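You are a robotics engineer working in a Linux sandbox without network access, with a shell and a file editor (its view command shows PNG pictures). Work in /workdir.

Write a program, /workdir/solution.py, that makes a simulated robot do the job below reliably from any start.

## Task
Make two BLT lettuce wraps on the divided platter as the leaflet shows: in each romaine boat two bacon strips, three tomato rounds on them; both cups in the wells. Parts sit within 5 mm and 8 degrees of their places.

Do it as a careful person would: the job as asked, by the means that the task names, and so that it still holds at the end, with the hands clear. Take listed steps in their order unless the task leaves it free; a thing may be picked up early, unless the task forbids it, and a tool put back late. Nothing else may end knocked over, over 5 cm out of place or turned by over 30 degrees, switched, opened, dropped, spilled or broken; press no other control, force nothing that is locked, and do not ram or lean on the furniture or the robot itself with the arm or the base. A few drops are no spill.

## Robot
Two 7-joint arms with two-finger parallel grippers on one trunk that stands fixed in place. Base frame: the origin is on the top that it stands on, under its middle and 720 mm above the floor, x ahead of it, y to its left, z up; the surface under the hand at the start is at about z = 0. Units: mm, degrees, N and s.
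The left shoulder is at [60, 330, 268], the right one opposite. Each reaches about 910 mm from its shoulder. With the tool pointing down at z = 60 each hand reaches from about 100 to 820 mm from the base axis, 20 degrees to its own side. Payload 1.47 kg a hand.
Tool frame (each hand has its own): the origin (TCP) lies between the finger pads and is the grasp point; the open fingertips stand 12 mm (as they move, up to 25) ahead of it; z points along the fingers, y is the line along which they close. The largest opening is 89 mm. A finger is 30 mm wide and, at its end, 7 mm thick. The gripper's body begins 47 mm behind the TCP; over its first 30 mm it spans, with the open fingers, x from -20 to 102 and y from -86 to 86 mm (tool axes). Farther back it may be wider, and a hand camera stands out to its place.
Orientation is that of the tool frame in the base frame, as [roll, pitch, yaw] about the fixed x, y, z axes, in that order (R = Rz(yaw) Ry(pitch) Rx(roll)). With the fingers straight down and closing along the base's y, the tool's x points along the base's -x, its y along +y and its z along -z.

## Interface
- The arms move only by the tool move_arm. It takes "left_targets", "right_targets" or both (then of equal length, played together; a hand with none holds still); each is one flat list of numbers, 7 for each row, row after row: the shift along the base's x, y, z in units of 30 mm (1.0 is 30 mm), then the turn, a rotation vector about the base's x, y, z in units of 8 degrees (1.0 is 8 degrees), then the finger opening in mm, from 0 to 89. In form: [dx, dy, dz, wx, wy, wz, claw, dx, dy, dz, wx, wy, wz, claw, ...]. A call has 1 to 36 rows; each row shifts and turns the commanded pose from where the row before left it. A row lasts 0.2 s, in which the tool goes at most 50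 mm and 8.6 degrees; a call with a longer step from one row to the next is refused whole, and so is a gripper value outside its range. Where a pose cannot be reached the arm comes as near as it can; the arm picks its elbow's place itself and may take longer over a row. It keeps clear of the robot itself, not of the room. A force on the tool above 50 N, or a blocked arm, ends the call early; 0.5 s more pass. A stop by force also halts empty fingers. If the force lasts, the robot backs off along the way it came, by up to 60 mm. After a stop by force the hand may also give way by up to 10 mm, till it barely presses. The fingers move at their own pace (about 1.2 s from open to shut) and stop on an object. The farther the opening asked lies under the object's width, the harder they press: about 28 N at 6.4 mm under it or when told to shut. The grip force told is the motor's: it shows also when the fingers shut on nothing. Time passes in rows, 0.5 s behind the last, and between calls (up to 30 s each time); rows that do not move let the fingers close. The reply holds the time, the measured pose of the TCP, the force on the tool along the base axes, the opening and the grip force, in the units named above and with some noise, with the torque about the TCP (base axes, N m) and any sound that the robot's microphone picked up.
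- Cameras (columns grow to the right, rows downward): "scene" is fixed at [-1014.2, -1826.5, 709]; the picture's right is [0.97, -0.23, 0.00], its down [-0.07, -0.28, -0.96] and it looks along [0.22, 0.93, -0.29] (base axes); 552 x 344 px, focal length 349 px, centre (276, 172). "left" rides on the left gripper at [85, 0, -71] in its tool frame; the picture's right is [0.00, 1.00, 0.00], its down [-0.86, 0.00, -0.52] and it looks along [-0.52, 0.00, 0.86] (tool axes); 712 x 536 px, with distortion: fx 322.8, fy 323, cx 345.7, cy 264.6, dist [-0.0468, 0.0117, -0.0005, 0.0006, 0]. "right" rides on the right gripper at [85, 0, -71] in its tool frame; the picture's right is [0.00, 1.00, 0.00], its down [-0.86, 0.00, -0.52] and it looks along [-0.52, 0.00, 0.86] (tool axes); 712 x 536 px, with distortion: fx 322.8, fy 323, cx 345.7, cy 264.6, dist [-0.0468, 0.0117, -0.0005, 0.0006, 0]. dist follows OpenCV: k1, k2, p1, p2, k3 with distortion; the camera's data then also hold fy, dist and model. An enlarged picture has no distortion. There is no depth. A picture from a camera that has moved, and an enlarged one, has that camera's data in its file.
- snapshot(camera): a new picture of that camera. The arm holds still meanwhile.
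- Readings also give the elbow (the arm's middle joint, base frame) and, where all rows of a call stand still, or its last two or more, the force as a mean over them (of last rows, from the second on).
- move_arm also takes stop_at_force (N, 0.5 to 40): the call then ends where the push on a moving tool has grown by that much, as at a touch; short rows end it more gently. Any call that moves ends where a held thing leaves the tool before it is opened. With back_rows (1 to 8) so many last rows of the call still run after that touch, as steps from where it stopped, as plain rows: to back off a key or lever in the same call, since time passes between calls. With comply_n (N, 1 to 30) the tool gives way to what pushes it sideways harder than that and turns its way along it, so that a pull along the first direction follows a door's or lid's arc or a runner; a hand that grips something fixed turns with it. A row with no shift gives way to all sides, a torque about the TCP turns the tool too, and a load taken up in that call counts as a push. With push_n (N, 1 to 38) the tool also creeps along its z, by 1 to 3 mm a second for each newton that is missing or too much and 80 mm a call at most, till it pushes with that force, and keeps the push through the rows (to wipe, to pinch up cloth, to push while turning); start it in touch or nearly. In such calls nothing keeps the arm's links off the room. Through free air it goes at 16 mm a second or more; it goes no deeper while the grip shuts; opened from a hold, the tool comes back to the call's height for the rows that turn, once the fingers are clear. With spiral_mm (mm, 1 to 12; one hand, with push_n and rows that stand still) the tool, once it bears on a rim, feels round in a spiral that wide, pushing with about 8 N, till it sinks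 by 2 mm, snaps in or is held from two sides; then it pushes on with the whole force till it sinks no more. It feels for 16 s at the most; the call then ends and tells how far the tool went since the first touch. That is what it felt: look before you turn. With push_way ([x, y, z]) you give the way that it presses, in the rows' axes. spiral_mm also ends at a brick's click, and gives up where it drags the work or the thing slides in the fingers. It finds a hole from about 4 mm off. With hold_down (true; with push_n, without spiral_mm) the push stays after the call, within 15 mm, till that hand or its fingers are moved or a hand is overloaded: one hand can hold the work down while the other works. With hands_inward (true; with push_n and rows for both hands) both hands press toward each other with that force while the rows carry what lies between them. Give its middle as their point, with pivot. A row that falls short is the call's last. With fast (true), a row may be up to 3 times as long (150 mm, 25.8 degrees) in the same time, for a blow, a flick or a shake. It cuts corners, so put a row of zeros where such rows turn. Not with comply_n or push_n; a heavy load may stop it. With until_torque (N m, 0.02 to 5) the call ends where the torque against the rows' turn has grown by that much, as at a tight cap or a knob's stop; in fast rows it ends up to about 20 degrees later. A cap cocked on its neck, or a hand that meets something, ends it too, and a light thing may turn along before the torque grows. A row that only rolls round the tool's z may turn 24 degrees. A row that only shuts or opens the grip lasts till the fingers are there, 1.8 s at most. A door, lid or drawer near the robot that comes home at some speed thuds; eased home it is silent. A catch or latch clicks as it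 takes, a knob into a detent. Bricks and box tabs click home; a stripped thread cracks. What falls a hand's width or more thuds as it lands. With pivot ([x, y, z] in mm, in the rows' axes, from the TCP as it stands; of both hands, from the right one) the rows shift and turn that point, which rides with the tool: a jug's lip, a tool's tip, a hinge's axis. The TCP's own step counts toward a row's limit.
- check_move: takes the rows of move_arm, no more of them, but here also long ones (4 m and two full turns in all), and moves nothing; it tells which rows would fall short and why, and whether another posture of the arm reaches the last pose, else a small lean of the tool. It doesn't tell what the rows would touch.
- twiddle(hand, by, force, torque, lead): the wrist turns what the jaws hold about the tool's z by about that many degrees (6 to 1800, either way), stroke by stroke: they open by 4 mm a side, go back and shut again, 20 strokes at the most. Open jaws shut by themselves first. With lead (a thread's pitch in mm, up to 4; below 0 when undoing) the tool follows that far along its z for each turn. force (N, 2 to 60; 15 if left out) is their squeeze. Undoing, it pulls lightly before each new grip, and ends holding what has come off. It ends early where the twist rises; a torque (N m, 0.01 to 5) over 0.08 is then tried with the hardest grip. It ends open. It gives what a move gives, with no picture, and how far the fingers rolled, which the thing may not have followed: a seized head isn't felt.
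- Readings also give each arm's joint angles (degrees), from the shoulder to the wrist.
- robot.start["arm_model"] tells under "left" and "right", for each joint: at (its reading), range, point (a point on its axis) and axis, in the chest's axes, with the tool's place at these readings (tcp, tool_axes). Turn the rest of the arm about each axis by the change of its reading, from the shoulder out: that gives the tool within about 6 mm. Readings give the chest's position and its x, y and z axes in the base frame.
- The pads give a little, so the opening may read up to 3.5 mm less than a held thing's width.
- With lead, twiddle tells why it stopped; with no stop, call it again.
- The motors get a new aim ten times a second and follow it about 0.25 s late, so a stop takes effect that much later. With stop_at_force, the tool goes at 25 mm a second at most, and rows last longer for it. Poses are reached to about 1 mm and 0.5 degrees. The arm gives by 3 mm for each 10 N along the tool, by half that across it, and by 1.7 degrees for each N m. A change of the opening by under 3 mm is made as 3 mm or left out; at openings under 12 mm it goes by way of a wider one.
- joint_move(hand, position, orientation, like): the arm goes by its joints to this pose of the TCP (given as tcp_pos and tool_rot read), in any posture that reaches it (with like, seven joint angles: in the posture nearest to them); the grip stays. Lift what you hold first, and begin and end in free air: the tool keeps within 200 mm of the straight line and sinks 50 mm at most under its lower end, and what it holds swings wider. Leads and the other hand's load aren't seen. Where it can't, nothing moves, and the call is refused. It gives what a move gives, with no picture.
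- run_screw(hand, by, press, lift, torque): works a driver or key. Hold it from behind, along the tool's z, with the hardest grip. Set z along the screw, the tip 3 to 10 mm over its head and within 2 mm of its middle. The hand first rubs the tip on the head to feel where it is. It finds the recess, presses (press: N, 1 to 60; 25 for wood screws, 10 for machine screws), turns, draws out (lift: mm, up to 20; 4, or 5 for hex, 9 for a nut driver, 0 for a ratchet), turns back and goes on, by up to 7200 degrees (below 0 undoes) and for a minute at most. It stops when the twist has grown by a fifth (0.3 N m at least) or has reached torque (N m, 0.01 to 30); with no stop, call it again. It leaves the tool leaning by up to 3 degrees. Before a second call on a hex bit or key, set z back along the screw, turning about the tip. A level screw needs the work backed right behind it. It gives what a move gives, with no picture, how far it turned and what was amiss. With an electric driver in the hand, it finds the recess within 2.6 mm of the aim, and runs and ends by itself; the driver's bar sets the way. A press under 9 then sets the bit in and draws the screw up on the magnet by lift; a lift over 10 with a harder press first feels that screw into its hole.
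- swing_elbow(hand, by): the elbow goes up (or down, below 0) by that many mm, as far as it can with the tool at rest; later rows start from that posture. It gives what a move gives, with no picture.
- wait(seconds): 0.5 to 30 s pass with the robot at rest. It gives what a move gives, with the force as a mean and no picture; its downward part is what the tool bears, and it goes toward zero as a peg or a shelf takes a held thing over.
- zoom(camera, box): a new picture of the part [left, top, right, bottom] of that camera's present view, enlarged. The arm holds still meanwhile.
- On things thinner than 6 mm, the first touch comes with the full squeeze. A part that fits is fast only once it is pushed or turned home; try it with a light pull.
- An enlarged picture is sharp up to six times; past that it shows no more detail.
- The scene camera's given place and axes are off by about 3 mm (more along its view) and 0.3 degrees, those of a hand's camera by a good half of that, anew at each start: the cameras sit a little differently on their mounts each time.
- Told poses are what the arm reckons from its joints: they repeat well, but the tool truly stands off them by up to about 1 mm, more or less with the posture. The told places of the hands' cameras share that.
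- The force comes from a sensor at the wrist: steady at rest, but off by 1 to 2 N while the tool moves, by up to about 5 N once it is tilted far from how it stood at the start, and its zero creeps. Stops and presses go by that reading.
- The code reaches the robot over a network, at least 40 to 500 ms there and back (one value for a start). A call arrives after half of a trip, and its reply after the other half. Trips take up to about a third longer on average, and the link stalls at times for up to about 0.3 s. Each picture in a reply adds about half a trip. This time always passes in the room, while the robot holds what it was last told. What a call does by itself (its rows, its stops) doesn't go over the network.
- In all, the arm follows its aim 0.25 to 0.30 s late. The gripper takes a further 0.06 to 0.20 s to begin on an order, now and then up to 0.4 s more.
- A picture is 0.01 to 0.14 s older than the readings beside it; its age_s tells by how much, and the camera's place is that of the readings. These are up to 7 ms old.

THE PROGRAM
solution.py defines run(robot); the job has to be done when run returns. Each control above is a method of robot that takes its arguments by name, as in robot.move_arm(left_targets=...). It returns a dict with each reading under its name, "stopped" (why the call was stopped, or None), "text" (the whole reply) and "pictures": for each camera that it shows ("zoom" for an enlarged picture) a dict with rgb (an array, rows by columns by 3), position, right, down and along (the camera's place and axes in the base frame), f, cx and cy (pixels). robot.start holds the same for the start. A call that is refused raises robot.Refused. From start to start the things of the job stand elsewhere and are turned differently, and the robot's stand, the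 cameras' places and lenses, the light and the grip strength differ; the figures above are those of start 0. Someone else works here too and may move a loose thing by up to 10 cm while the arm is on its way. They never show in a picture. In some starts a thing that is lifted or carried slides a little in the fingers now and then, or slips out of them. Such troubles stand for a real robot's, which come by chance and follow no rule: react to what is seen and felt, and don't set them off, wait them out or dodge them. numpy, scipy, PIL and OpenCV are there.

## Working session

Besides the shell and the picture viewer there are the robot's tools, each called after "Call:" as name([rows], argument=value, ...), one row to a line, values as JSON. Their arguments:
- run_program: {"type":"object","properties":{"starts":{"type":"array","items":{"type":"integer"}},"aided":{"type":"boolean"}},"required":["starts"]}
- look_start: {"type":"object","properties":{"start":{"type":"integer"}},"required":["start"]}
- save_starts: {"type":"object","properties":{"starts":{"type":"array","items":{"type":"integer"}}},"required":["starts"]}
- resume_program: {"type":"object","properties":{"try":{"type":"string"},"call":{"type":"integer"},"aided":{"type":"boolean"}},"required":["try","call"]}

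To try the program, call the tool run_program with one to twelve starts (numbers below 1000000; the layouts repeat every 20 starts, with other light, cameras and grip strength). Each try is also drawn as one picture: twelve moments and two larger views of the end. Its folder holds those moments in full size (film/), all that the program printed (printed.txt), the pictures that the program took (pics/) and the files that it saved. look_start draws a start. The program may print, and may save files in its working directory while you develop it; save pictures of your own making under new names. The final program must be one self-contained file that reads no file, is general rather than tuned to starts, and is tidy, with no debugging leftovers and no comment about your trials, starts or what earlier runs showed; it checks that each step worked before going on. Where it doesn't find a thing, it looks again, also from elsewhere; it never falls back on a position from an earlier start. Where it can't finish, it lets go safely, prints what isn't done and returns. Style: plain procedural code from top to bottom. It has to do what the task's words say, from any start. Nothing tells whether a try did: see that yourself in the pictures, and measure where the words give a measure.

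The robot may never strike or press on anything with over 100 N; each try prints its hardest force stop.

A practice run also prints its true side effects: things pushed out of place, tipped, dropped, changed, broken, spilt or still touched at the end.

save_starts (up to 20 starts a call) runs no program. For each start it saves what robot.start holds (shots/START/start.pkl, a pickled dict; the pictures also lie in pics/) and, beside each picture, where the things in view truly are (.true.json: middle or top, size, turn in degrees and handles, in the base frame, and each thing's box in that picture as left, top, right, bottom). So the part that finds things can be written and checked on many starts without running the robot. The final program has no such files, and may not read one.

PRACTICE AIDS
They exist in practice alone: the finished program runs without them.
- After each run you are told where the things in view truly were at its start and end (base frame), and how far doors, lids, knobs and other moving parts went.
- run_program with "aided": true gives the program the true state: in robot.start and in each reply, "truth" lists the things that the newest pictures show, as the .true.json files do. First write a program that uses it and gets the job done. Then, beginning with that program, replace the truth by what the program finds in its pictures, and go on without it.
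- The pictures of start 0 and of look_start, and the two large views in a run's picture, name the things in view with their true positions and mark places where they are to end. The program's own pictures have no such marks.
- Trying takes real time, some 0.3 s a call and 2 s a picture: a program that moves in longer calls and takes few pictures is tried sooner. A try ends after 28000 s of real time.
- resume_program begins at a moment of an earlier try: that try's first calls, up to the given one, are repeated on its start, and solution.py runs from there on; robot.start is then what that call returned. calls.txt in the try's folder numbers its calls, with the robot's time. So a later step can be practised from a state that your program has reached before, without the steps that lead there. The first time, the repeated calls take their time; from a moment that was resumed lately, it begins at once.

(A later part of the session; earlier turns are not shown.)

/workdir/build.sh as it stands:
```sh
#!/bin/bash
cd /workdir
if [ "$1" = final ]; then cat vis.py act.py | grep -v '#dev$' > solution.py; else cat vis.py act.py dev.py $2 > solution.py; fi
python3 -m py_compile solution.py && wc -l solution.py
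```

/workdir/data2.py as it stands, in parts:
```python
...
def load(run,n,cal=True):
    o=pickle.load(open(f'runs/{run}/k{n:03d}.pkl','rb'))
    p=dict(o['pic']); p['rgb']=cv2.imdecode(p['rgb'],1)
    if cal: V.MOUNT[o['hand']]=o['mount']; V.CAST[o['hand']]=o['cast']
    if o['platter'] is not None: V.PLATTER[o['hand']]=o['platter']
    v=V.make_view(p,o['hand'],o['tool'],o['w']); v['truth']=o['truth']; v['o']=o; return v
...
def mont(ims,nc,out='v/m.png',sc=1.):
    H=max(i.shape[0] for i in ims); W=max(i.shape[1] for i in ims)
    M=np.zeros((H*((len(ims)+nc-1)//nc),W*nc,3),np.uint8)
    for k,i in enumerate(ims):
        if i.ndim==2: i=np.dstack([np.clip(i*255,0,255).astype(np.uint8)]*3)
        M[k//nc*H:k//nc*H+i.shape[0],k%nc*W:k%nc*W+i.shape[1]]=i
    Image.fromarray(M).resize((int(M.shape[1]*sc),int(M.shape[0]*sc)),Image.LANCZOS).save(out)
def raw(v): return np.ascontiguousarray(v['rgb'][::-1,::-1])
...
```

Call:
run_program(starts=[26,27,32,46,52], aided=true)

```text
start 26: the program ran to its end; ended at 264 s after 162 calls; force stops 0; side effects: blt bacon1 broken; picture: runs/019_start26/film.png
truly, at the start (base frame, mm): romaine boat middle [459.0, 278.0, 21.0], turned -74.0 degrees; crisp bacon strip middle [369.0, -396.0, 18.0], turned -1.0 degrees; crisp bacon strip middle [431.0, -397.0, 18.0], turned -1.0 degrees; roma tomato round middle [310.0, -357.0, 12.0], turned -91.0 degrees; roma tomato round middle [309.0, -429.0, 12.0], turned -91.0 degrees; roma tomato round middle [308.0, -501.0, 12.0], turned -91.0 degrees; romaine boat middle [367.0, 128.0, 21.0], turned -90.0 degrees; crisp bacon strip middle [367.0, -536.0, 18.0], turned -1.0 degrees; crisp bacon strip middle [429.0, -537.0, 18.0], turned -1.0 degrees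; roma tomato round middle [259.0, -569.0, 12.0], turned -56.0 degrees; roma tomato round middle [241.0, -392.0, 12.0], turned -91.0 degrees; roma tomato round middle [240.0, -464.0, 12.0], turned -91.0 degrees; special sauce cup middle [234.0, 190.0, 25.0], turned -90.0 degrees; pickle cup middle [213.0, 61.0, 25.0], turned 58.0 degrees; green prep board middle [335.0, 156.0, 4.0], turned -90.0 degrees; lettuce wrap leaflet middle [604.0, -198.0, 133.0], turned -88.0 degrees
truly, at the end (base frame, mm): romaine boat middle [336.0, -53.0, 19.0], turned -90.0 degrees; crisp bacon strip middle [373.0, -396.0, 18.0], turned -1.0 degrees; crisp bacon strip middle [431.0, -397.0, 18.0], turned 0.0 degrees; roma tomato round middle [310.0, -357.0, 12.0], turned -91.0 degrees; roma tomato round middle [309.0, -429.0, 12.0], turned -91.0 degrees; roma tomato round middle [308.0, -501.0, 12.0], turned -91.0 degrees; romaine boat middle [335.0, -246.0, 19.0], turned -91.0 degrees; crisp bacon strip middle [367.0, -536.0, 18.0], turned -1.0 degrees; crisp bacon strip middle [429.0, -537.0, 18.0], turned -1.0 degrees; roma tomato round middle [259.0, -569.0, 12.0], turned -56.0 degrees; roma tomato round middle [241.0, -392.0, 12.0], turned -91.0 degrees; roma tomato round middle [240.0, -464.0, 12.0], turned -91.0 degrees; special sauce cup middle [234.0, 190.0, 25.0], turned -90.0 degrees; pickle cup middle [213.0, 61.0, 25.0], turned 58.0 degrees; divided platter middle [335.0, -150.0, 7.0], turned -90.0 degrees; lettuce wrap leaflet middle [604.0, -198.0, 133.0], turned -88.0 degrees
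bacon: the fingers have no proper hold on the bacon; trying again
bacon: stopped in row 4 (right hand): the held thing left the tool; trying again
bacon: a finger met the bacon or its neighbour; trying again
bacon: a finger met the bacon or its neighbour; trying again
bacon: the fingers have no proper hold on the bacon; trying again
bacon: a finger met the bacon or its neighbour; trying again
bacon: a finger met the bacon or its neighbour; trying again
bacon: a finger met the bacon or its neighbour; trying again
not done: bacon (3, 110, 4)

start 27: the program ran to its end; ended at 730 s after 429 calls; force stops 0; side effects: none; picture: runs/019_start27/film.png
truly, at the start (base frame, mm): romaine boat middle [382.0, 459.0, 21.0], turned -90.0 degrees; crisp bacon strip middle [377.0, -195.0, 18.0], turned 0.0 degrees; crisp bacon strip middle [439.0, -195.0, 18.0], turned 0.0 degrees; roma tomato round middle [237.0, -372.0, 12.0], turned 99.0 degrees; roma tomato round middle [319.0, -247.0, 12.0], turned -90.0 degrees; roma tomato round middle [317.0, -301.0, 12.0], turned -90.0 degrees; romaine boat middle [382.0, 337.0, 21.0], turned -90.0 degrees; crisp bacon strip middle [377.0, -335.0, 18.0], turned 0.0 degrees; crisp bacon strip middle [439.0, -335.0, 18.0], turned 0.0 degrees; roma tomato round middle [317.0, -373.0, 12.0], turned -90.0 degrees; roma tomato round middle [226.0, -174.0, 12.0], turned 162.0 degrees; roma tomato round middle [248.0, -307.0, 12.0], turned -139.0 degrees; special sauce cup middle [248.0, 398.0, 25.0], turned -90.0 degrees; pickle cup middle [248.0, 273.0, 25.0], turned -90.0 degrees; lettuce wrap leaflet middle [599.0, -16.0, 133.0], turned -89.0 degrees; divided platter middle [335.0, 50.0, 7.0], turned -90.0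 degrees
truly, at the end (base frame, mm): romaine boat middle [335.0, 145.0, 19.0], turned -91.0 degrees; crisp bacon strip middle [337.0, 161.0, 11.0], turned -91.0 degrees; crisp bacon strip middle [338.0, -33.0, 11.0], turned 90.0 degrees; roma tomato round middle [302.0, -372.0, 12.0], turned 103.0 degrees; roma tomato round middle [337.0, 145.0, 17.0], turned -11.0 degrees; roma tomato round middle [294.0, 145.0, 17.0], turned -60.0 degrees; romaine boat middle [335.0, -48.0, 19.0], turned -90.0 degrees; crisp bacon strip middle [337.0, 132.0, 11.0], turned 90.0 degrees; crisp bacon strip middle [338.0, -63.0, 11.0], turned 90.0 degrees; roma tomato round middle [379.0, 144.0, 17.0], turned -150.0 degrees; roma tomato round middle [378.0, 145.0, 25.0], turned -117.0 degrees; roma tomato round middle [379.0, 144.0, 33.0], turned -168.0 degrees; special sauce cup middle [248.0, 398.0, 25.0], turned -90.0 degrees; pickle cup middle [248.0, 273.0, 25.0], turned -90.0 degrees; divided platter middle [335.0, 50.0, 7.0], turned -90.0 degrees; green prep board middle [350.0, 365.0, 4.0], turned -90.0 degrees
tomato: stopped in row 4 (right hand): the held thing left the tool; trying again
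tomato: stopped in row 4 (right hand): the held thing left the tool; trying again
tomato: the fingers have no proper hold on the tomato; trying again
tomato: a finger met the tomato or its neighbour; trying again
tomato: stopped in row 4 (right hand): the held thing left the tool; trying again
tomato: the tomato isn't between the fingers; trying again
tomato: stopped in row 4 (right hand): the held thing left the tool; trying again
tomato: the fingers have no proper hold on the tomato; trying again
tomato: the tomato doesn't sit in its place; trying again
tomato: stopped in row 4 (right hand): the held thing left the tool; trying again
tomato: the tomato isn't between the fingers; trying again
not done: tomato (44, 96, 10)

start 32: the program ran to its end; ended at 331 s after 174 calls; force stops 0; side effects: blt bacon1 broken; picture: runs/019_start32/film.png
truly, at the start (base frame, mm): romaine boat middle [397.0, 374.0, 21.0], turned 92.0 degrees; crisp bacon strip middle [385.0, -331.0, 18.0], turned -9.0 degrees; crisp bacon strip middle [446.0, -341.0, 18.0], turned -9.0 degrees; roma tomato round middle [328.0, -265.0, 12.0], turned 3.0 degrees; roma tomato round middle [320.0, -355.0, 12.0], turned -99.0 degrees; roma tomato round middle [304.0, -478.0, 12.0], turned 146.0 degrees; romaine boat middle [441.0, 264.0, 21.0], turned -89.0 degrees; crisp bacon strip middle [362.0, -469.0, 18.0], turned -9.0 degrees; crisp bacon strip middle [423.0, -479.0, 18.0], turned -9.0 degrees; roma tomato round middle [227.0, -443.0, 12.0], turned -143.0 degrees; roma tomato round middle [259.0, -308.0, 12.0], turned -99.0 degrees; roma tomato round middle [247.0, -379.0, 12.0], turned -99.0 degrees; special sauce cup middle [248.0, 298.0, 25.0], turned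 -90.0 degrees; pickle cup middle [248.0, 173.0, 25.0], turned -90.0 degrees; green prep board middle [350.0, 265.0, 4.0], turned -90.0 degrees; divided platter middle [335.0, -50.0, 7.0], turned -90.0 degrees
truly, at the end (base frame, mm): romaine boat middle [336.0, 47.0, 19.0], turned -90.0 degrees; crisp bacon strip middle [338.0, 61.0, 11.0], turned -89.0 degrees; crisp bacon strip middle [449.0, -341.0, 18.0], turned -9.0 degrees; roma tomato round middle [328.0, -265.0, 12.0], turned 3.0 degrees; roma tomato round middle [320.0, -355.0, 12.0], turned -99.0 degrees; roma tomato round middle [304.0, -478.0, 12.0], turned 146.0 degrees; romaine boat middle [335.0, -147.0, 19.0], turned -90.0 degrees; crisp bacon strip middle [362.0, -469.0, 18.0], turned -9.0 degrees; crisp bacon strip middle [423.0, -479.0, 18.0], turned -9.0 degrees; roma tomato round middle [227.0, -443.0, 12.0], turned -143.0 degrees; roma tomato round middle [259.0, -308.0, 12.0], turned -99.0 degrees; roma tomato round middle [247.0, -379.0, 12.0], turned -99.0 degrees; special sauce cup middle [248.0, 298.0, 25.0], turned -90.0 degrees; pickle cup middle [248.0, 173.0, 25.0], turned -90.0 degrees; divided platter middle [335.0, -50.0, 7.0], turned -90.0 degrees; lettuce wrap leaflet middle [615.0, -56.0, 133.0], turned -89.0 degrees
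bacon: stopped in row 4 (right hand): the held thing left the tool; trying again
bacon: a finger met the bacon or its neighbour; trying again
bacon: the fingers have no proper hold on the bacon; trying again
bacon: a finger met the bacon or its neighbour; trying again
bacon: a finger met the bacon or its neighbour; trying again
bacon: a finger met the bacon or its neighbour; trying again
bacon: a finger met the bacon or its neighbour; trying again
bacon: a finger met the bacon or its neighbour; trying again
not done: bacon (3, 82, 4)

start 46: the program ran to its end; ended at 356 s after 227 calls; force stops 0; side effects: blt bacon2 broken; blt bacon3 broken; picture: runs/019_start46/film.png
truly, at the start (base frame, mm): romaine boat middle [459.0, 278.0, 21.0], turned -74.0 degrees; crisp bacon strip middle [369.0, -396.0, 18.0], turned -1.0 degrees; crisp bacon strip middle [431.0, -397.0, 18.0], turned -1.0 degrees; roma tomato round middle [310.0, -357.0, 12.0], turned -91.0 degrees; roma tomato round middle [309.0, -429.0, 12.0], turned -91.0 degrees; roma tomato round middle [308.0, -501.0, 12.0], turned -91.0 degrees; romaine boat middle [367.0, 128.0, 21.0], turned -90.0 degrees; crisp bacon strip middle [367.0, -536.0, 18.0], turned -1.0 degrees; crisp bacon strip middle [429.0, -537.0, 18.0], turned -1.0 degrees; roma tomato round middle [260.0, -569.0, 12.0], turned -56.0 degrees; roma tomato round middle [241.0, -392.0, 12.0], turned -91.0 degrees; roma tomato round middle [240.0, -463.0, 12.0], turned -91.0 degrees; pickle cup middle [213.0, 61.0, 25.0], turned 58.0 degrees; lettuce wrap leaflet middle [604.0, -198.0, 133.0], turned -88.0 degrees; divided platter middle [335.0, -150.0, 7.0], turned -90.0 degrees; bacon rack board middle [336.0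, -465.0, 8.0], turned -91.0 degrees
truly, at the end (base frame, mm): romaine boat middle [335.0, -55.0, 19.0], turned -90.0 degrees; crisp bacon strip middle [338.0, -41.0, 11.0], turned -89.0 degrees; crisp bacon strip middle [337.0, -69.0, 11.0], turned -89.0 degrees; roma tomato round middle [310.0, -357.0, 12.0], turned -91.0 degrees; roma tomato round middle [309.0, -429.0, 12.0], turned -91.0 degrees; roma tomato round middle [308.0, -501.0, 12.0], turned -91.0 degrees; romaine boat middle [334.0, -246.0, 19.0], turned -91.0 degrees; crisp bacon strip middle [367.0, -535.0, 18.0], turned -1.0 degrees; crisp bacon strip middle [424.0, -535.0, 18.0], turned -1.0 degrees; roma tomato round middle [260.0, -569.0, 12.0], turned -56.0 degrees; roma tomato round middle [241.0, -391.0, 12.0], turned -91.0 degrees; roma tomato round middle [240.0, -463.0, 12.0], turned -91.0 degrees; special sauce cup middle [234.0, 190.0, 25.0], turned -90.0 degrees; pickle cup middle [213.0, 61.0, 25.0], turned 58.0 degrees; divided platter middle [335.0, -150.0, 7.0], turned -90.0 degrees; lettuce wrap leaflet middle [604.0, -198.0, 133.0], turned -88.0 degrees
bacon: the bacon isn't between the fingers; trying again
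bacon: stopped in row 4 (right hand): the held thing left the tool; trying again
bacon: stopped in row 4 (right hand): the held thing left the tool; trying again
bacon: a finger met the bacon or its neighbour; trying again
bacon: the fingers have no proper hold on the bacon; trying again
bacon: a finger met the bacon or its neighbour; trying again
bacon: the fingers have no proper hold on the bacon; trying again
bacon: a finger met the bacon or its neighbour; trying again
bacon: a finger met the bacon or its neighbour; trying again
not done: bacon (3, -82, 4)

start 52: the program ran to its end; ended at 680 s after 432 calls; force stops 0; side effects: none; picture: runs/019_start52/film.png
truly, at the start (base frame, mm): romaine boat middle [397.0, 374.0, 21.0], turned 92.0 degrees; crisp bacon strip middle [385.0, -331.0, 18.0], turned -9.0 degrees; crisp bacon strip middle [446.0, -341.0, 18.0], turned -9.0 degrees; roma tomato round middle [328.0, -265.0, 12.0], turned 3.0 degrees; roma tomato round middle [320.0, -355.0, 12.0], turned -99.0 degrees; roma tomato round middle [304.0, -478.0, 12.0], turned 146.0 degrees; romaine boat middle [441.0, 264.0, 21.0], turned -89.0 degrees; crisp bacon strip middle [362.0, -469.0, 18.0], turned -9.0 degrees; crisp bacon strip middle [423.0, -479.0, 18.0], turned -9.0 degrees; roma tomato round middle [227.0, -443.0, 12.0], turned -143.0 degrees; roma tomato round middle [259.0, -308.0, 12.0], turned -99.0 degrees; roma tomato round middle [247.0, -379.0, 12.0], turned -99.0 degrees; special sauce cup middle [248.0, 298.0, 25.0], turned -90.0 degrees; pickle cup middle [248.0, 173.0, 25.0], turned -90.0 degrees; green prep board middle [350.0, 265.0, 4.0], turned -90.0 degrees; divided platter middle [335.0, -50.0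, 7.0], turned -90.0 degrees
truly, at the end (base frame, mm): romaine boat middle [334.0, 46.0, 19.0], turned -91.0 degrees; crisp bacon strip middle [338.0, 60.0, 11.0], turned -91.0 degrees; crisp bacon strip middle [337.0, 31.0, 11.0], turned 90.0 degrees; roma tomato round middle [294.0, 45.0, 17.0], turned 12.0 degrees; roma tomato round middle [337.0, 46.0, 17.0], turned -108.0 degrees; roma tomato round middle [339.0, -146.0, 17.0], turned 168.0 degrees; romaine boat middle [336.0, -146.0, 19.0], turned -91.0 degrees; crisp bacon strip middle [340.0, -131.0, 11.0], turned -90.0 degrees; crisp bacon strip middle [339.0, -161.0, 11.0], turned -90.0 degrees; roma tomato round middle [297.0, -146.0, 17.0], turned -132.0 degrees; roma tomato round middle [379.0, 44.0, 17.0], turned -101.0 degrees; roma tomato round middle [381.0, -147.0, 17.0], turned -134.0 degrees; special sauce cup middle [283.0, -51.0, 23.0], turned -118.0 degrees; pickle cup middle [386.0, -50.0, 23.0], turned -140.0 degrees; divided platter middle [335.0, -50.0, 7.0], turned -90.0 degrees; bacon rack board middle [342.0, -395.0, 8.0], turned -99.0 degrees
boat: the boat isn't where it was seen; trying again
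tomato: stopped in row 4 (right hand): the held thing left the tool; trying again
tomato: the fingers have no proper hold on the tomato; trying again
```

```bash
cd /workdir; sed -i 's/dev.py \$2/dev.py $1/' build.sh; for s in 26 32 46 27 52; do echo == $s; grep -e grip -e "left the" runs/019_start$s/log.txt | sed 's/.*grip //; s/.*PRINT \(\w*\).*/\1 LEFT/' | tr '\n' '|'; echo; awk '{print $2}' runs/019_start$s/calls.txt >/dev/null; grep -B1 snapshot runs/019_start$s/calls.txt | awk '/snapshot/{s+=$2-p;n++} {p=$2} END{print "snap dt",s/n}'; done; grep -v -e "  seen" runs/019_start26/log.txt | cut -c1-150 | grep -A22 "PICK bacon" | head -30
```

```text
== 26
boat 76.50 78.70 5.80|boat 76.50 78.70 6.10|bacon 25.50 25.90 0.20|bacon 24.70 24.80 0.10|bacon 23.90 24.00 0.00|bacon LEFT|bacon 25.50 25.60 0.00|bacon 24.70 24.30 0.10|bacon 23.90 23.70 0.10|
snap dt 0.102174
== 32
boat 76.50 78.80 5.70|boat 76.50 79.20 4.70|bacon 25.50 26.80 2.40|bacon LEFT|bacon 25.50 25.50 0.10|bacon 24.70 24.50 0.10|bacon 23.90 23.50 0.00|
snap dt 0.29434
== 46
boat 76.50 79.60 4.90|boat 76.50 79.60 4.30|bacon 25.50 26.80 2.00|bacon 25.50 26.80 2.30|bacon 25.50 26.80 3.60|bacon LEFT|bacon LEFT|bacon 25.50 25.20 0.50|bacon 24.70 24.40 0.10|bacon 23.90 24.40 0.00|bacon 25.50 25.60 0.30|bacon 24.70 24.80 0.20|bacon 23.90 23.60 0.10|
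snap dt 0.103077
== 27
boat 76.50 78.70 5.00|boat 76.50 78.70 6.20|bacon 25.50 26.90 2.90|bacon 25.50 26.90 2.60|bacon 25.50 26.90 2.60|bacon 25.50 26.90 2.50|tomato LEFT|tomato LEFT|tomato 34.50 35.20 0.00|tomato 33.70 33.60 0.90|tomato 32.90 32.80 0.60|tomato 34.50 34.40 2.50|tomato LEFT|tomato 34.50 35.50 2.00|tomato 34.50 34.70 2.80|tomato LEFT|tomato 34.50 34.70 0.20|tomato 33.70 33.90 0.20|tomato 32.90 33.30 0.00|tomato 34.50 34.40 1.60|tomato LEFT|tomato 34.50 34.40 2.00|tomato 34.50 34.40 1.80|tomato 34.50 35.50 2.00|
snap dt 0.273276
== 52
boat 76.50 79.20 4.80|boat 76.50 79.20 4.30|bacon 25.50 26.90 1.60|bacon 25.50 26.90 2.00|bacon 25.50 26.40 3.90|bacon 25.50 26.90 2.10|tomato 34.50 35.50 1.80|tomato LEFT|tomato 34.50 35.20 1.70|tomato 34.50 35.50 2.30|tomato 34.50 34.90 0.10|tomato 33.70 33.70 0.20|tomato 32.90 32.80 0.10|tomato 34.50 35.50 2.20|tomato 34.50 35.50 1.60|tomato 34.50 35.50 1.30|tomato 33.70 34.30 2.40|tomato 34.50 35.50 1.80|pickle 54 54.70 1.50|pickle 53.20 54.70 16.40|sauce 54 54.70 2.70|sauce 53.20 54.70 16.50|sauce 54 55.60 17.10|
snap dt 0.182787
 109.0 #22 PICK bacon [369.7 -396.8 15.3] h88 t6 267.73
 113.4 #23 measured bacon [369.4 -396.5 14.9] h89 t10 0.93 | err [0.4 -0.5 -3.1] t0
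 116.1 #24 measured bacon [369.5 -396.5 15.6] h89 t7 0.94 | err [0.5 -0.5 -2.4] t0
 119.9 #24 ground 16.2 True
 122.4 #24 grip bacon 25.50 25.90 0.20
 125.5 #24 grip bacon 24.70 24.80 0.10
 128.3 #24 grip bacon 23.90 24.00 0.00
 129.5 #24 PRINT bacon: the fingers have no proper hold on the bacon; trying again
 135.2 #25 PICK bacon [432.9 -396.8 15.6] h90 t2 269.52
 139.7 #26 measured bacon [432.2 -397.6 14.2] h89 t1 1.00 | err [1.2 -0.6 -3.8] t0
 142.6 #27 measured bacon [431.8 -397.5 16.0] h89 t1 1.00 | err [0.8 -0.5 -2.0] t0
 145.8 #27 ground 16.6 True
 149.1 #27 PRINT bacon: stopped in row 4 (right hand): the held thing left the tool; trying again
 155.8 #28 PICK bacon [431.8 -396.8 15.5] h89 t9 269.45
 160.4 #29 measured bacon [430.8 -397.7 11.3] h90 t30 0.86 | err [-0.2 -0.7 -6.7] t0
 163.2 #30 measured bacon [430.8 -398.1 10.8] h89 t37 0.88 | err [-0.2 -1.1 -7.2] t0
 167.0 #30 ground 16.7 True
 167.0 #30 PRINT bacon: a finger met the bacon or its neighbour; trying again
 172.5 #31 PICK bacon [431.4 -396.9 15.7] h90 t12 90.11
 176.9 #32 measured bacon [430.7 -396.7 13.1] h90 t27 0.72 | err [-0.3 0.3 -4.9] t0
 179.8 #33 measured bacon [430.9 -396.5 12.7] h91 t39 0.90 | err [-0.1 0.5 -5.3] t0
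 183.6 #33 ground 16.5 True
 183.6 #33 PRINT bacon: a finger met the bacon or its neighbour; trying again
 189.1 #34 PICK bacon [431.5 -396.4 15.7] h90 t11 269.90
 193.6 #35 measured bacon [430.8 -398.0 12.4] h90 t17 0.73 | err [-0.2 -1.0 -5.6] t0
 196.3 #36 measured bacon [432.2 -396.9 17.9] h89 t24 0.91 | err [1.2 0.1 -0.1] t0
 200.3 #36 ground 18.7 True
 202.8 #36 grip bacon 25.50 25.60 0.00
 205.6 #36 grip bacon 24.70 24.30 0.10
 208.5 #36 grip bacon 23.90 23.70 0.10
```

```bash
cd /workdir
./build.sh exg.py; grep -c "def run" solution.py; python3 -c "
from data2 import *
ims=[raw(load('019_start26',n))[100:350,200:520] for n in (23,24,26,27,29,30,32,33)]
mont(ims,4,sc=1.2)"
```

```text
1026 solution.py
2
```

View /workdir/v/m.png

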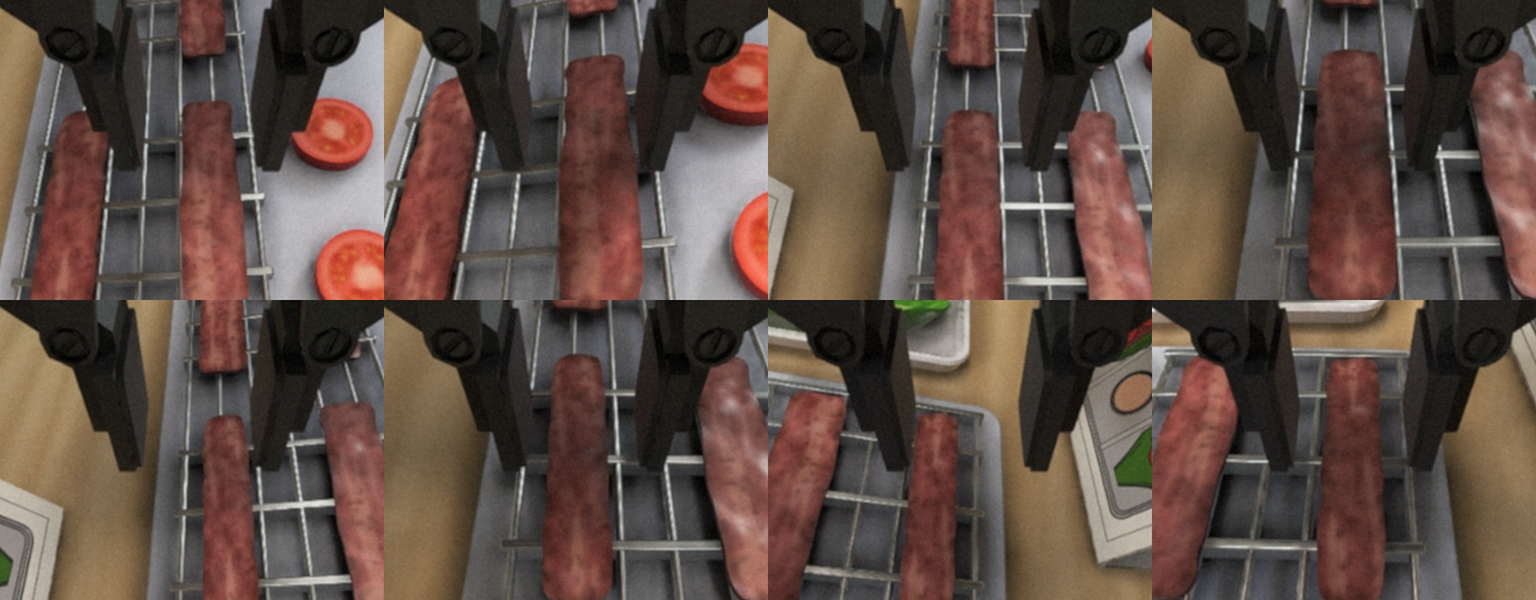

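Call:
run_program(starts=[26,27,32,46,52], aided=true)

```text
start 26: the program ran to its end; ended at 589 s after 407 calls; force stops 0; side effects: none; picture: runs/020_start26/film.png
truly, at the start (base frame, mm): romaine boat middle [459.0, 278.0, 21.0], turned -74.0 degrees; crisp bacon strip middle [369.0, -396.0, 18.0], turned -1.0 degrees; crisp bacon strip middle [431.0, -397.0, 18.0], turned -1.0 degrees; roma tomato round middle [310.0, -357.0, 12.0], turned -91.0 degrees; roma tomato round middle [309.0, -429.0, 12.0], turned -91.0 degrees; roma tomato round middle [308.0, -501.0, 12.0], turned -91.0 degrees; romaine boat middle [367.0, 128.0, 21.0], turned -90.0 degrees; crisp bacon strip middle [367.0, -536.0, 18.0], turned -1.0 degrees; crisp bacon strip middle [429.0, -537.0, 18.0], turned -1.0 degrees; roma tomato round middle [259.0, -569.0, 12.0], turned -56.0 degrees; roma tomato round middle [241.0, -392.0, 12.0], turned -91.0 degrees; roma tomato round middle [240.0, -464.0, 12.0], turned -91.0 degrees; special sauce cup middle [234.0, 190.0, 25.0], turned -90.0 degrees; pickle cup middle [213.0, 61.0, 25.0], turned 58.0 degrees; green prep board middle [335.0, 156.0, 4.0], turned -90.0 degrees; lettuce wrap leaflet middle [604.0, -198.0, 133.0], turned -88.0 degrees
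truly, at the end (base frame, mm): romaine boat middle [459.0, 278.0, 21.0], turned -74.0 degrees; crisp bacon strip middle [369.0, -395.0, 18.0], turned -1.0 degrees; crisp bacon strip middle [430.0, -396.0, 18.0], turned -1.0 degrees; roma tomato round middle [310.0, -357.0, 12.0], turned -96.0 degrees; roma tomato round middle [308.0, -428.0, 12.0], turned -90.0 degrees; roma tomato round middle [306.0, -501.0, 12.0], turned -94.0 degrees; romaine boat middle [367.0, 128.0, 21.0], turned -90.0 degrees; crisp bacon strip middle [367.0, -536.0, 18.0], turned -1.0 degrees; crisp bacon strip middle [430.0, -537.0, 18.0], turned -1.0 degrees; roma tomato round middle [258.0, -569.0, 12.0], turned -58.0 degrees; roma tomato round middle [241.0, -392.0, 12.0], turned -91.0 degrees; roma tomato round middle [240.0, -464.0, 12.0], turned -93.0 degrees; special sauce cup middle [234.0, 190.0, 25.0], turned -90.0 degrees; pickle cup middle [213.0, 61.0, 25.0], turned 58.0 degrees; bacon rack board middle [336.0, -465.0, 8.0], turned -91.0 degrees; green prep board middle [335.0, 156.0, 4.0], turned -90.0 degrees

start 27: the program ran to its end; ended at 594 s after 365 calls; force stops 0; side effects: none; picture: runs/020_start27/film.png
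truly, at the start (base frame, mm): romaine boat middle [382.0, 459.0, 21.0], turned -90.0 degrees; crisp bacon strip middle [377.0, -195.0, 18.0], turned 0.0 degrees; crisp bacon strip middle [439.0, -195.0, 18.0], turned 0.0 degrees; roma tomato round middle [237.0, -372.0, 12.0], turned 99.0 degrees; roma tomato round middle [319.0, -247.0, 12.0], turned -90.0 degrees; roma tomato round middle [317.0, -301.0, 12.0], turned -90.0 degrees; romaine boat middle [382.0, 337.0, 21.0], turned -90.0 degrees; crisp bacon strip middle [377.0, -335.0, 18.0], turned 0.0 degrees; crisp bacon strip middle [439.0, -335.0, 18.0], turned 0.0 degrees; roma tomato round middle [317.0, -373.0, 12.0], turned -90.0 degrees; roma tomato round middle [226.0, -174.0, 12.0], turned 162.0 degrees; roma tomato round middle [248.0, -307.0, 12.0], turned -139.0 degrees; special sauce cup middle [248.0, 398.0, 25.0], turned -90.0 degrees; pickle cup middle [248.0, 273.0, 25.0], turned -90.0 degrees; lettuce wrap leaflet middle [599.0, -16.0, 133.0], turned -89.0 degrees; divided platter middle [335.0, 50.0, 7.0], turned -90.0 degrees
truly, at the end (base frame, mm): romaine boat middle [382.0, 459.0, 21.0], turned -90.0 degrees; crisp bacon strip middle [377.0, -195.0, 18.0], turned 0.0 degrees; crisp bacon strip middle [441.0, -194.0, 18.0], turned 0.0 degrees; roma tomato round middle [237.0, -372.0, 12.0], turned 99.0 degrees; roma tomato round middle [332.0, -165.0, 12.0], turned -105.0 degrees; roma tomato round middle [317.0, -301.0, 12.0], turned -94.0 degrees; romaine boat middle [382.0, 337.0, 21.0], turned -90.0 degrees; crisp bacon strip middle [378.0, -335.0, 18.0], turned 0.0 degrees; crisp bacon strip middle [439.0, -335.0, 18.0], turned 0.0 degrees; roma tomato round middle [317.0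, -373.0, 12.0], turned -91.0 degrees; roma tomato round middle [227.0, -173.0, 12.0], turned 161.0 degrees; roma tomato round middle [248.0, -307.0, 12.0], turned -139.0 degrees; special sauce cup middle [248.0, 398.0, 25.0], turned -90.0 degrees; pickle cup middle [248.0, 273.0, 25.0], turned -90.0 degrees; bacon rack board middle [345.0, -265.0, 8.0], turned -90.0 degrees; divided platter middle [335.0, 50.0, 7.0], turned -90.0 degrees

start 32: the program ran to its end; ended at 554 s after 323 calls; force stops 0; side effects: none; picture: runs/020_start32/film.png
truly, at the start (base frame, mm): romaine boat middle [397.0, 374.0, 21.0], turned 92.0 degrees; crisp bacon strip middle [385.0, -331.0, 18.0], turned -9.0 degrees; crisp bacon strip middle [446.0, -341.0, 18.0], turned -9.0 degrees; roma tomato round middle [328.0, -265.0, 12.0], turned 3.0 degrees; roma tomato round middle [320.0, -355.0, 12.0], turned -99.0 degrees; roma tomato round middle [304.0, -478.0, 12.0], turned 146.0 degrees; romaine boat middle [441.0, 264.0, 21.0], turned -89.0 degrees; crisp bacon strip middle [362.0, -469.0, 18.0], turned -9.0 degrees; crisp bacon strip middle [423.0, -479.0, 18.0], turned -9.0 degrees; roma tomato round middle [227.0, -443.0, 12.0], turned -143.0 degrees; roma tomato round middle [259.0, -308.0, 12.0], turned -99.0 degrees; roma tomato round middle [247.0, -379.0, 12.0], turned -99.0 degrees; special sauce cup middle [248.0, 298.0, 25.0], turned -90.0 degrees; pickle cup middle [248.0, 173.0, 25.0], turned -90.0 degrees; green prep board middle [350.0, 265.0, 4.0], turned -90.0 degrees; divided platter middle [335.0, -50.0, 7.0], turned -90.0 degrees
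truly, at the end (base frame, mm): romaine boat middle [397.0, 374.0, 21.0], turned 92.0 degrees; crisp bacon strip middle [386.0, -331.0, 18.0], turned -9.0 degrees; crisp bacon strip middle [446.0, -341.0, 18.0], turned -9.0 degrees; roma tomato round middle [329.0, -265.0, 12.0], turned 1.0 degrees; roma tomato round middle [320.0, -356.0, 12.0], turned -101.0 degrees; roma tomato round middle [305.0, -479.0, 12.0], turned 146.0 degrees; romaine boat middle [441.0, 264.0, 21.0], turned -89.0 degrees; crisp bacon strip middle [362.0, -470.0, 18.0], turned -9.0 degrees; crisp bacon strip middle [423.0, -479.0, 18.0], turned -9.0 degrees; roma tomato round middle [227.0, -443.0, 12.0], turned -143.0 degrees; roma tomato round middle [259.0, -308.0, 12.0], turned -99.0 degrees; roma tomato round middle [247.0, -379.0, 12.0], turned -99.0 degrees; special sauce cup middle [248.0, 298.0, 25.0], turned -90.0 degrees; pickle cup middle [248.0, 173.0, 25.0], turned -90.0 degrees; bacon rack board middle [342.0, -395.0, 8.0], turned -99.0 degrees; folded t-shirt middle [314.0, -788.0, 10.0], turned -91.0 degrees

start 46: the program ran to its end; ended at 615 s after 415 calls; force stops 0; side effects: blt bacon0 broken; picture: runs/020_start46/film.png
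truly, at the start (base frame, mm): romaine boat middle [459.0, 278.0, 21.0], turned -74.0 degrees; crisp bacon strip middle [369.0, -396.0, 18.0], turned -1.0 degrees; crisp bacon strip middle [431.0, -397.0, 18.0], turned -1.0 degrees; roma tomato round middle [310.0, -357.0, 12.0], turned -91.0 degrees; roma tomato round middle [309.0, -429.0, 12.0], turned -91.0 degrees; roma tomato round middle [308.0, -501.0, 12.0], turned -91.0 degrees; romaine boat middle [367.0, 128.0, 21.0], turned -90.0 degrees; crisp bacon strip middle [367.0, -536.0, 18.0], turned -1.0 degrees; crisp bacon strip middle [429.0, -537.0, 18.0], turned -1.0 degrees; roma tomato round middle [260.0, -569.0, 12.0], turned -56.0 degrees; roma tomato round middle [241.0, -392.0, 12.0], turned -91.0 degrees; roma tomato round middle [240.0, -463.0, 12.0], turned -91.0 degrees; pickle cup middle [213.0, 61.0, 25.0], turned 58.0 degrees; lettuce wrap leaflet middle [604.0, -198.0, 133.0], turned -88.0 degrees; divided platter middle [335.0, -150.0, 7.0], turned -90.0 degrees; bacon rack board middle [336.0, -465.0, 8.0], turned -91.0 degrees
truly, at the end (base frame, mm): romaine boat middle [459.0, 278.0, 21.0], turned -74.0 degrees; crisp bacon strip middle [370.0, -395.0, 18.0], turned -1.0 degrees; crisp bacon strip middle [432.0, -396.0, 18.0], turned -1.0 degrees; roma tomato round middle [310.0, -357.0, 12.0], turned -93.0 degrees; roma tomato round middle [310.0, -430.0, 12.0], turned -82.0 degrees; roma tomato round middle [309.0, -500.0, 12.0], turned -94.0 degrees; romaine boat middle [367.0, 128.0, 21.0], turned -90.0 degrees; crisp bacon strip middle [369.0, -535.0, 18.0], turned -1.0 degrees; crisp bacon strip middle [429.0, -536.0, 18.0], turned -1.0 degrees; roma tomato round middle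 [260.0, -569.0, 12.0], turned -52.0 degrees; roma tomato round middle [241.0, -392.0, 12.0], turned -91.0 degrees; roma tomato round middle [240.0, -464.0, 12.0], turned -90.0 degrees; special sauce cup middle [234.0, 190.0, 25.0], turned -90.0 degrees; pickle cup middle [213.0, 61.0, 25.0], turned 58.0 degrees; bacon rack board middle [336.0, -465.0, 8.0], turned -91.0 degrees; divided platter middle [335.0, -150.0, 7.0], turned -90.0 degrees

start 52: the program ran to its end; ended at 502 s after 323 calls; force stops 0; side effects: none; picture: runs/020_start52/film.png
truly, at the start (base frame, mm): romaine boat middle [397.0, 374.0, 21.0], turned 92.0 degrees; crisp bacon strip middle [385.0, -331.0, 18.0], turned -9.0 degrees; crisp bacon strip middle [446.0, -341.0, 18.0], turned -9.0 degrees; roma tomato round middle [328.0, -265.0, 12.0], turned 3.0 degrees; roma tomato round middle [320.0, -355.0, 12.0], turned -99.0 degrees; roma tomato round middle [304.0, -478.0, 12.0], turned 146.0 degrees; romaine boat middle [441.0, 264.0, 21.0], turned -89.0 degrees; crisp bacon strip middle [362.0, -469.0, 18.0], turned -9.0 degrees; crisp bacon strip middle [423.0, -479.0, 18.0], turned -9.0 degrees; roma tomato round middle [227.0, -443.0, 12.0], turned -143.0 degrees; roma tomato round middle [259.0, -308.0, 12.0], turned -99.0 degrees; roma tomato round middle [247.0, -379.0, 12.0], turned -99.0 degrees; special sauce cup middle [248.0, 298.0, 25.0], turned -90.0 degrees; pickle cup middle [248.0, 173.0, 25.0], turned -90.0 degrees; green prep board middle [350.0, 265.0, 4.0], turned -90.0 degrees; divided platter middle [335.0, -50.0, 7.0], turned -90.0 degrees
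truly, at the end (base frame, mm): romaine boat middle [397.0, 374.0, 21.0], turned 92.0 degrees; crisp bacon strip middle [385.0, -332.0, 18.0], turned -9.0 degrees; crisp bacon strip middle [446.0, -340.0, 18.0], turned -9.0 degrees; roma tomato round middle [329.0, -265.0, 12.0], turned 1.0 degrees; roma tomato round middle [321.0, -355.0, 12.0], turned -102.0 degrees; roma tomato round middle [303.0, -478.0, 12.0], turned 147.0 degrees; romaine boat middle [441.0, 264.0, 21.0], turned -89.0 degrees; crisp bacon strip middle [361.0, -469.0, 18.0], turned -9.0 degrees; crisp bacon strip middle [423.0, -479.0, 18.0], turned -9.0 degrees; roma tomato round middle [227.0, -443.0, 12.0], turned -143.0 degrees; roma tomato round middle [259.0, -308.0, 12.0], turned -99.0 degrees; roma tomato round middle [247.0, -379.0, 12.0], turned -99.0 degrees; special sauce cup middle [248.0, 298.0, 25.0], turned -90.0 degrees; pickle cup middle [248.0, 173.0, 25.0], turned -90.0 degrees; bacon rack board middle [342.0, -395.0, 8.0], turned -99.0 degrees; green prep board middle [350.0, 265.0, 4.0], turned -90.0 degrees
```

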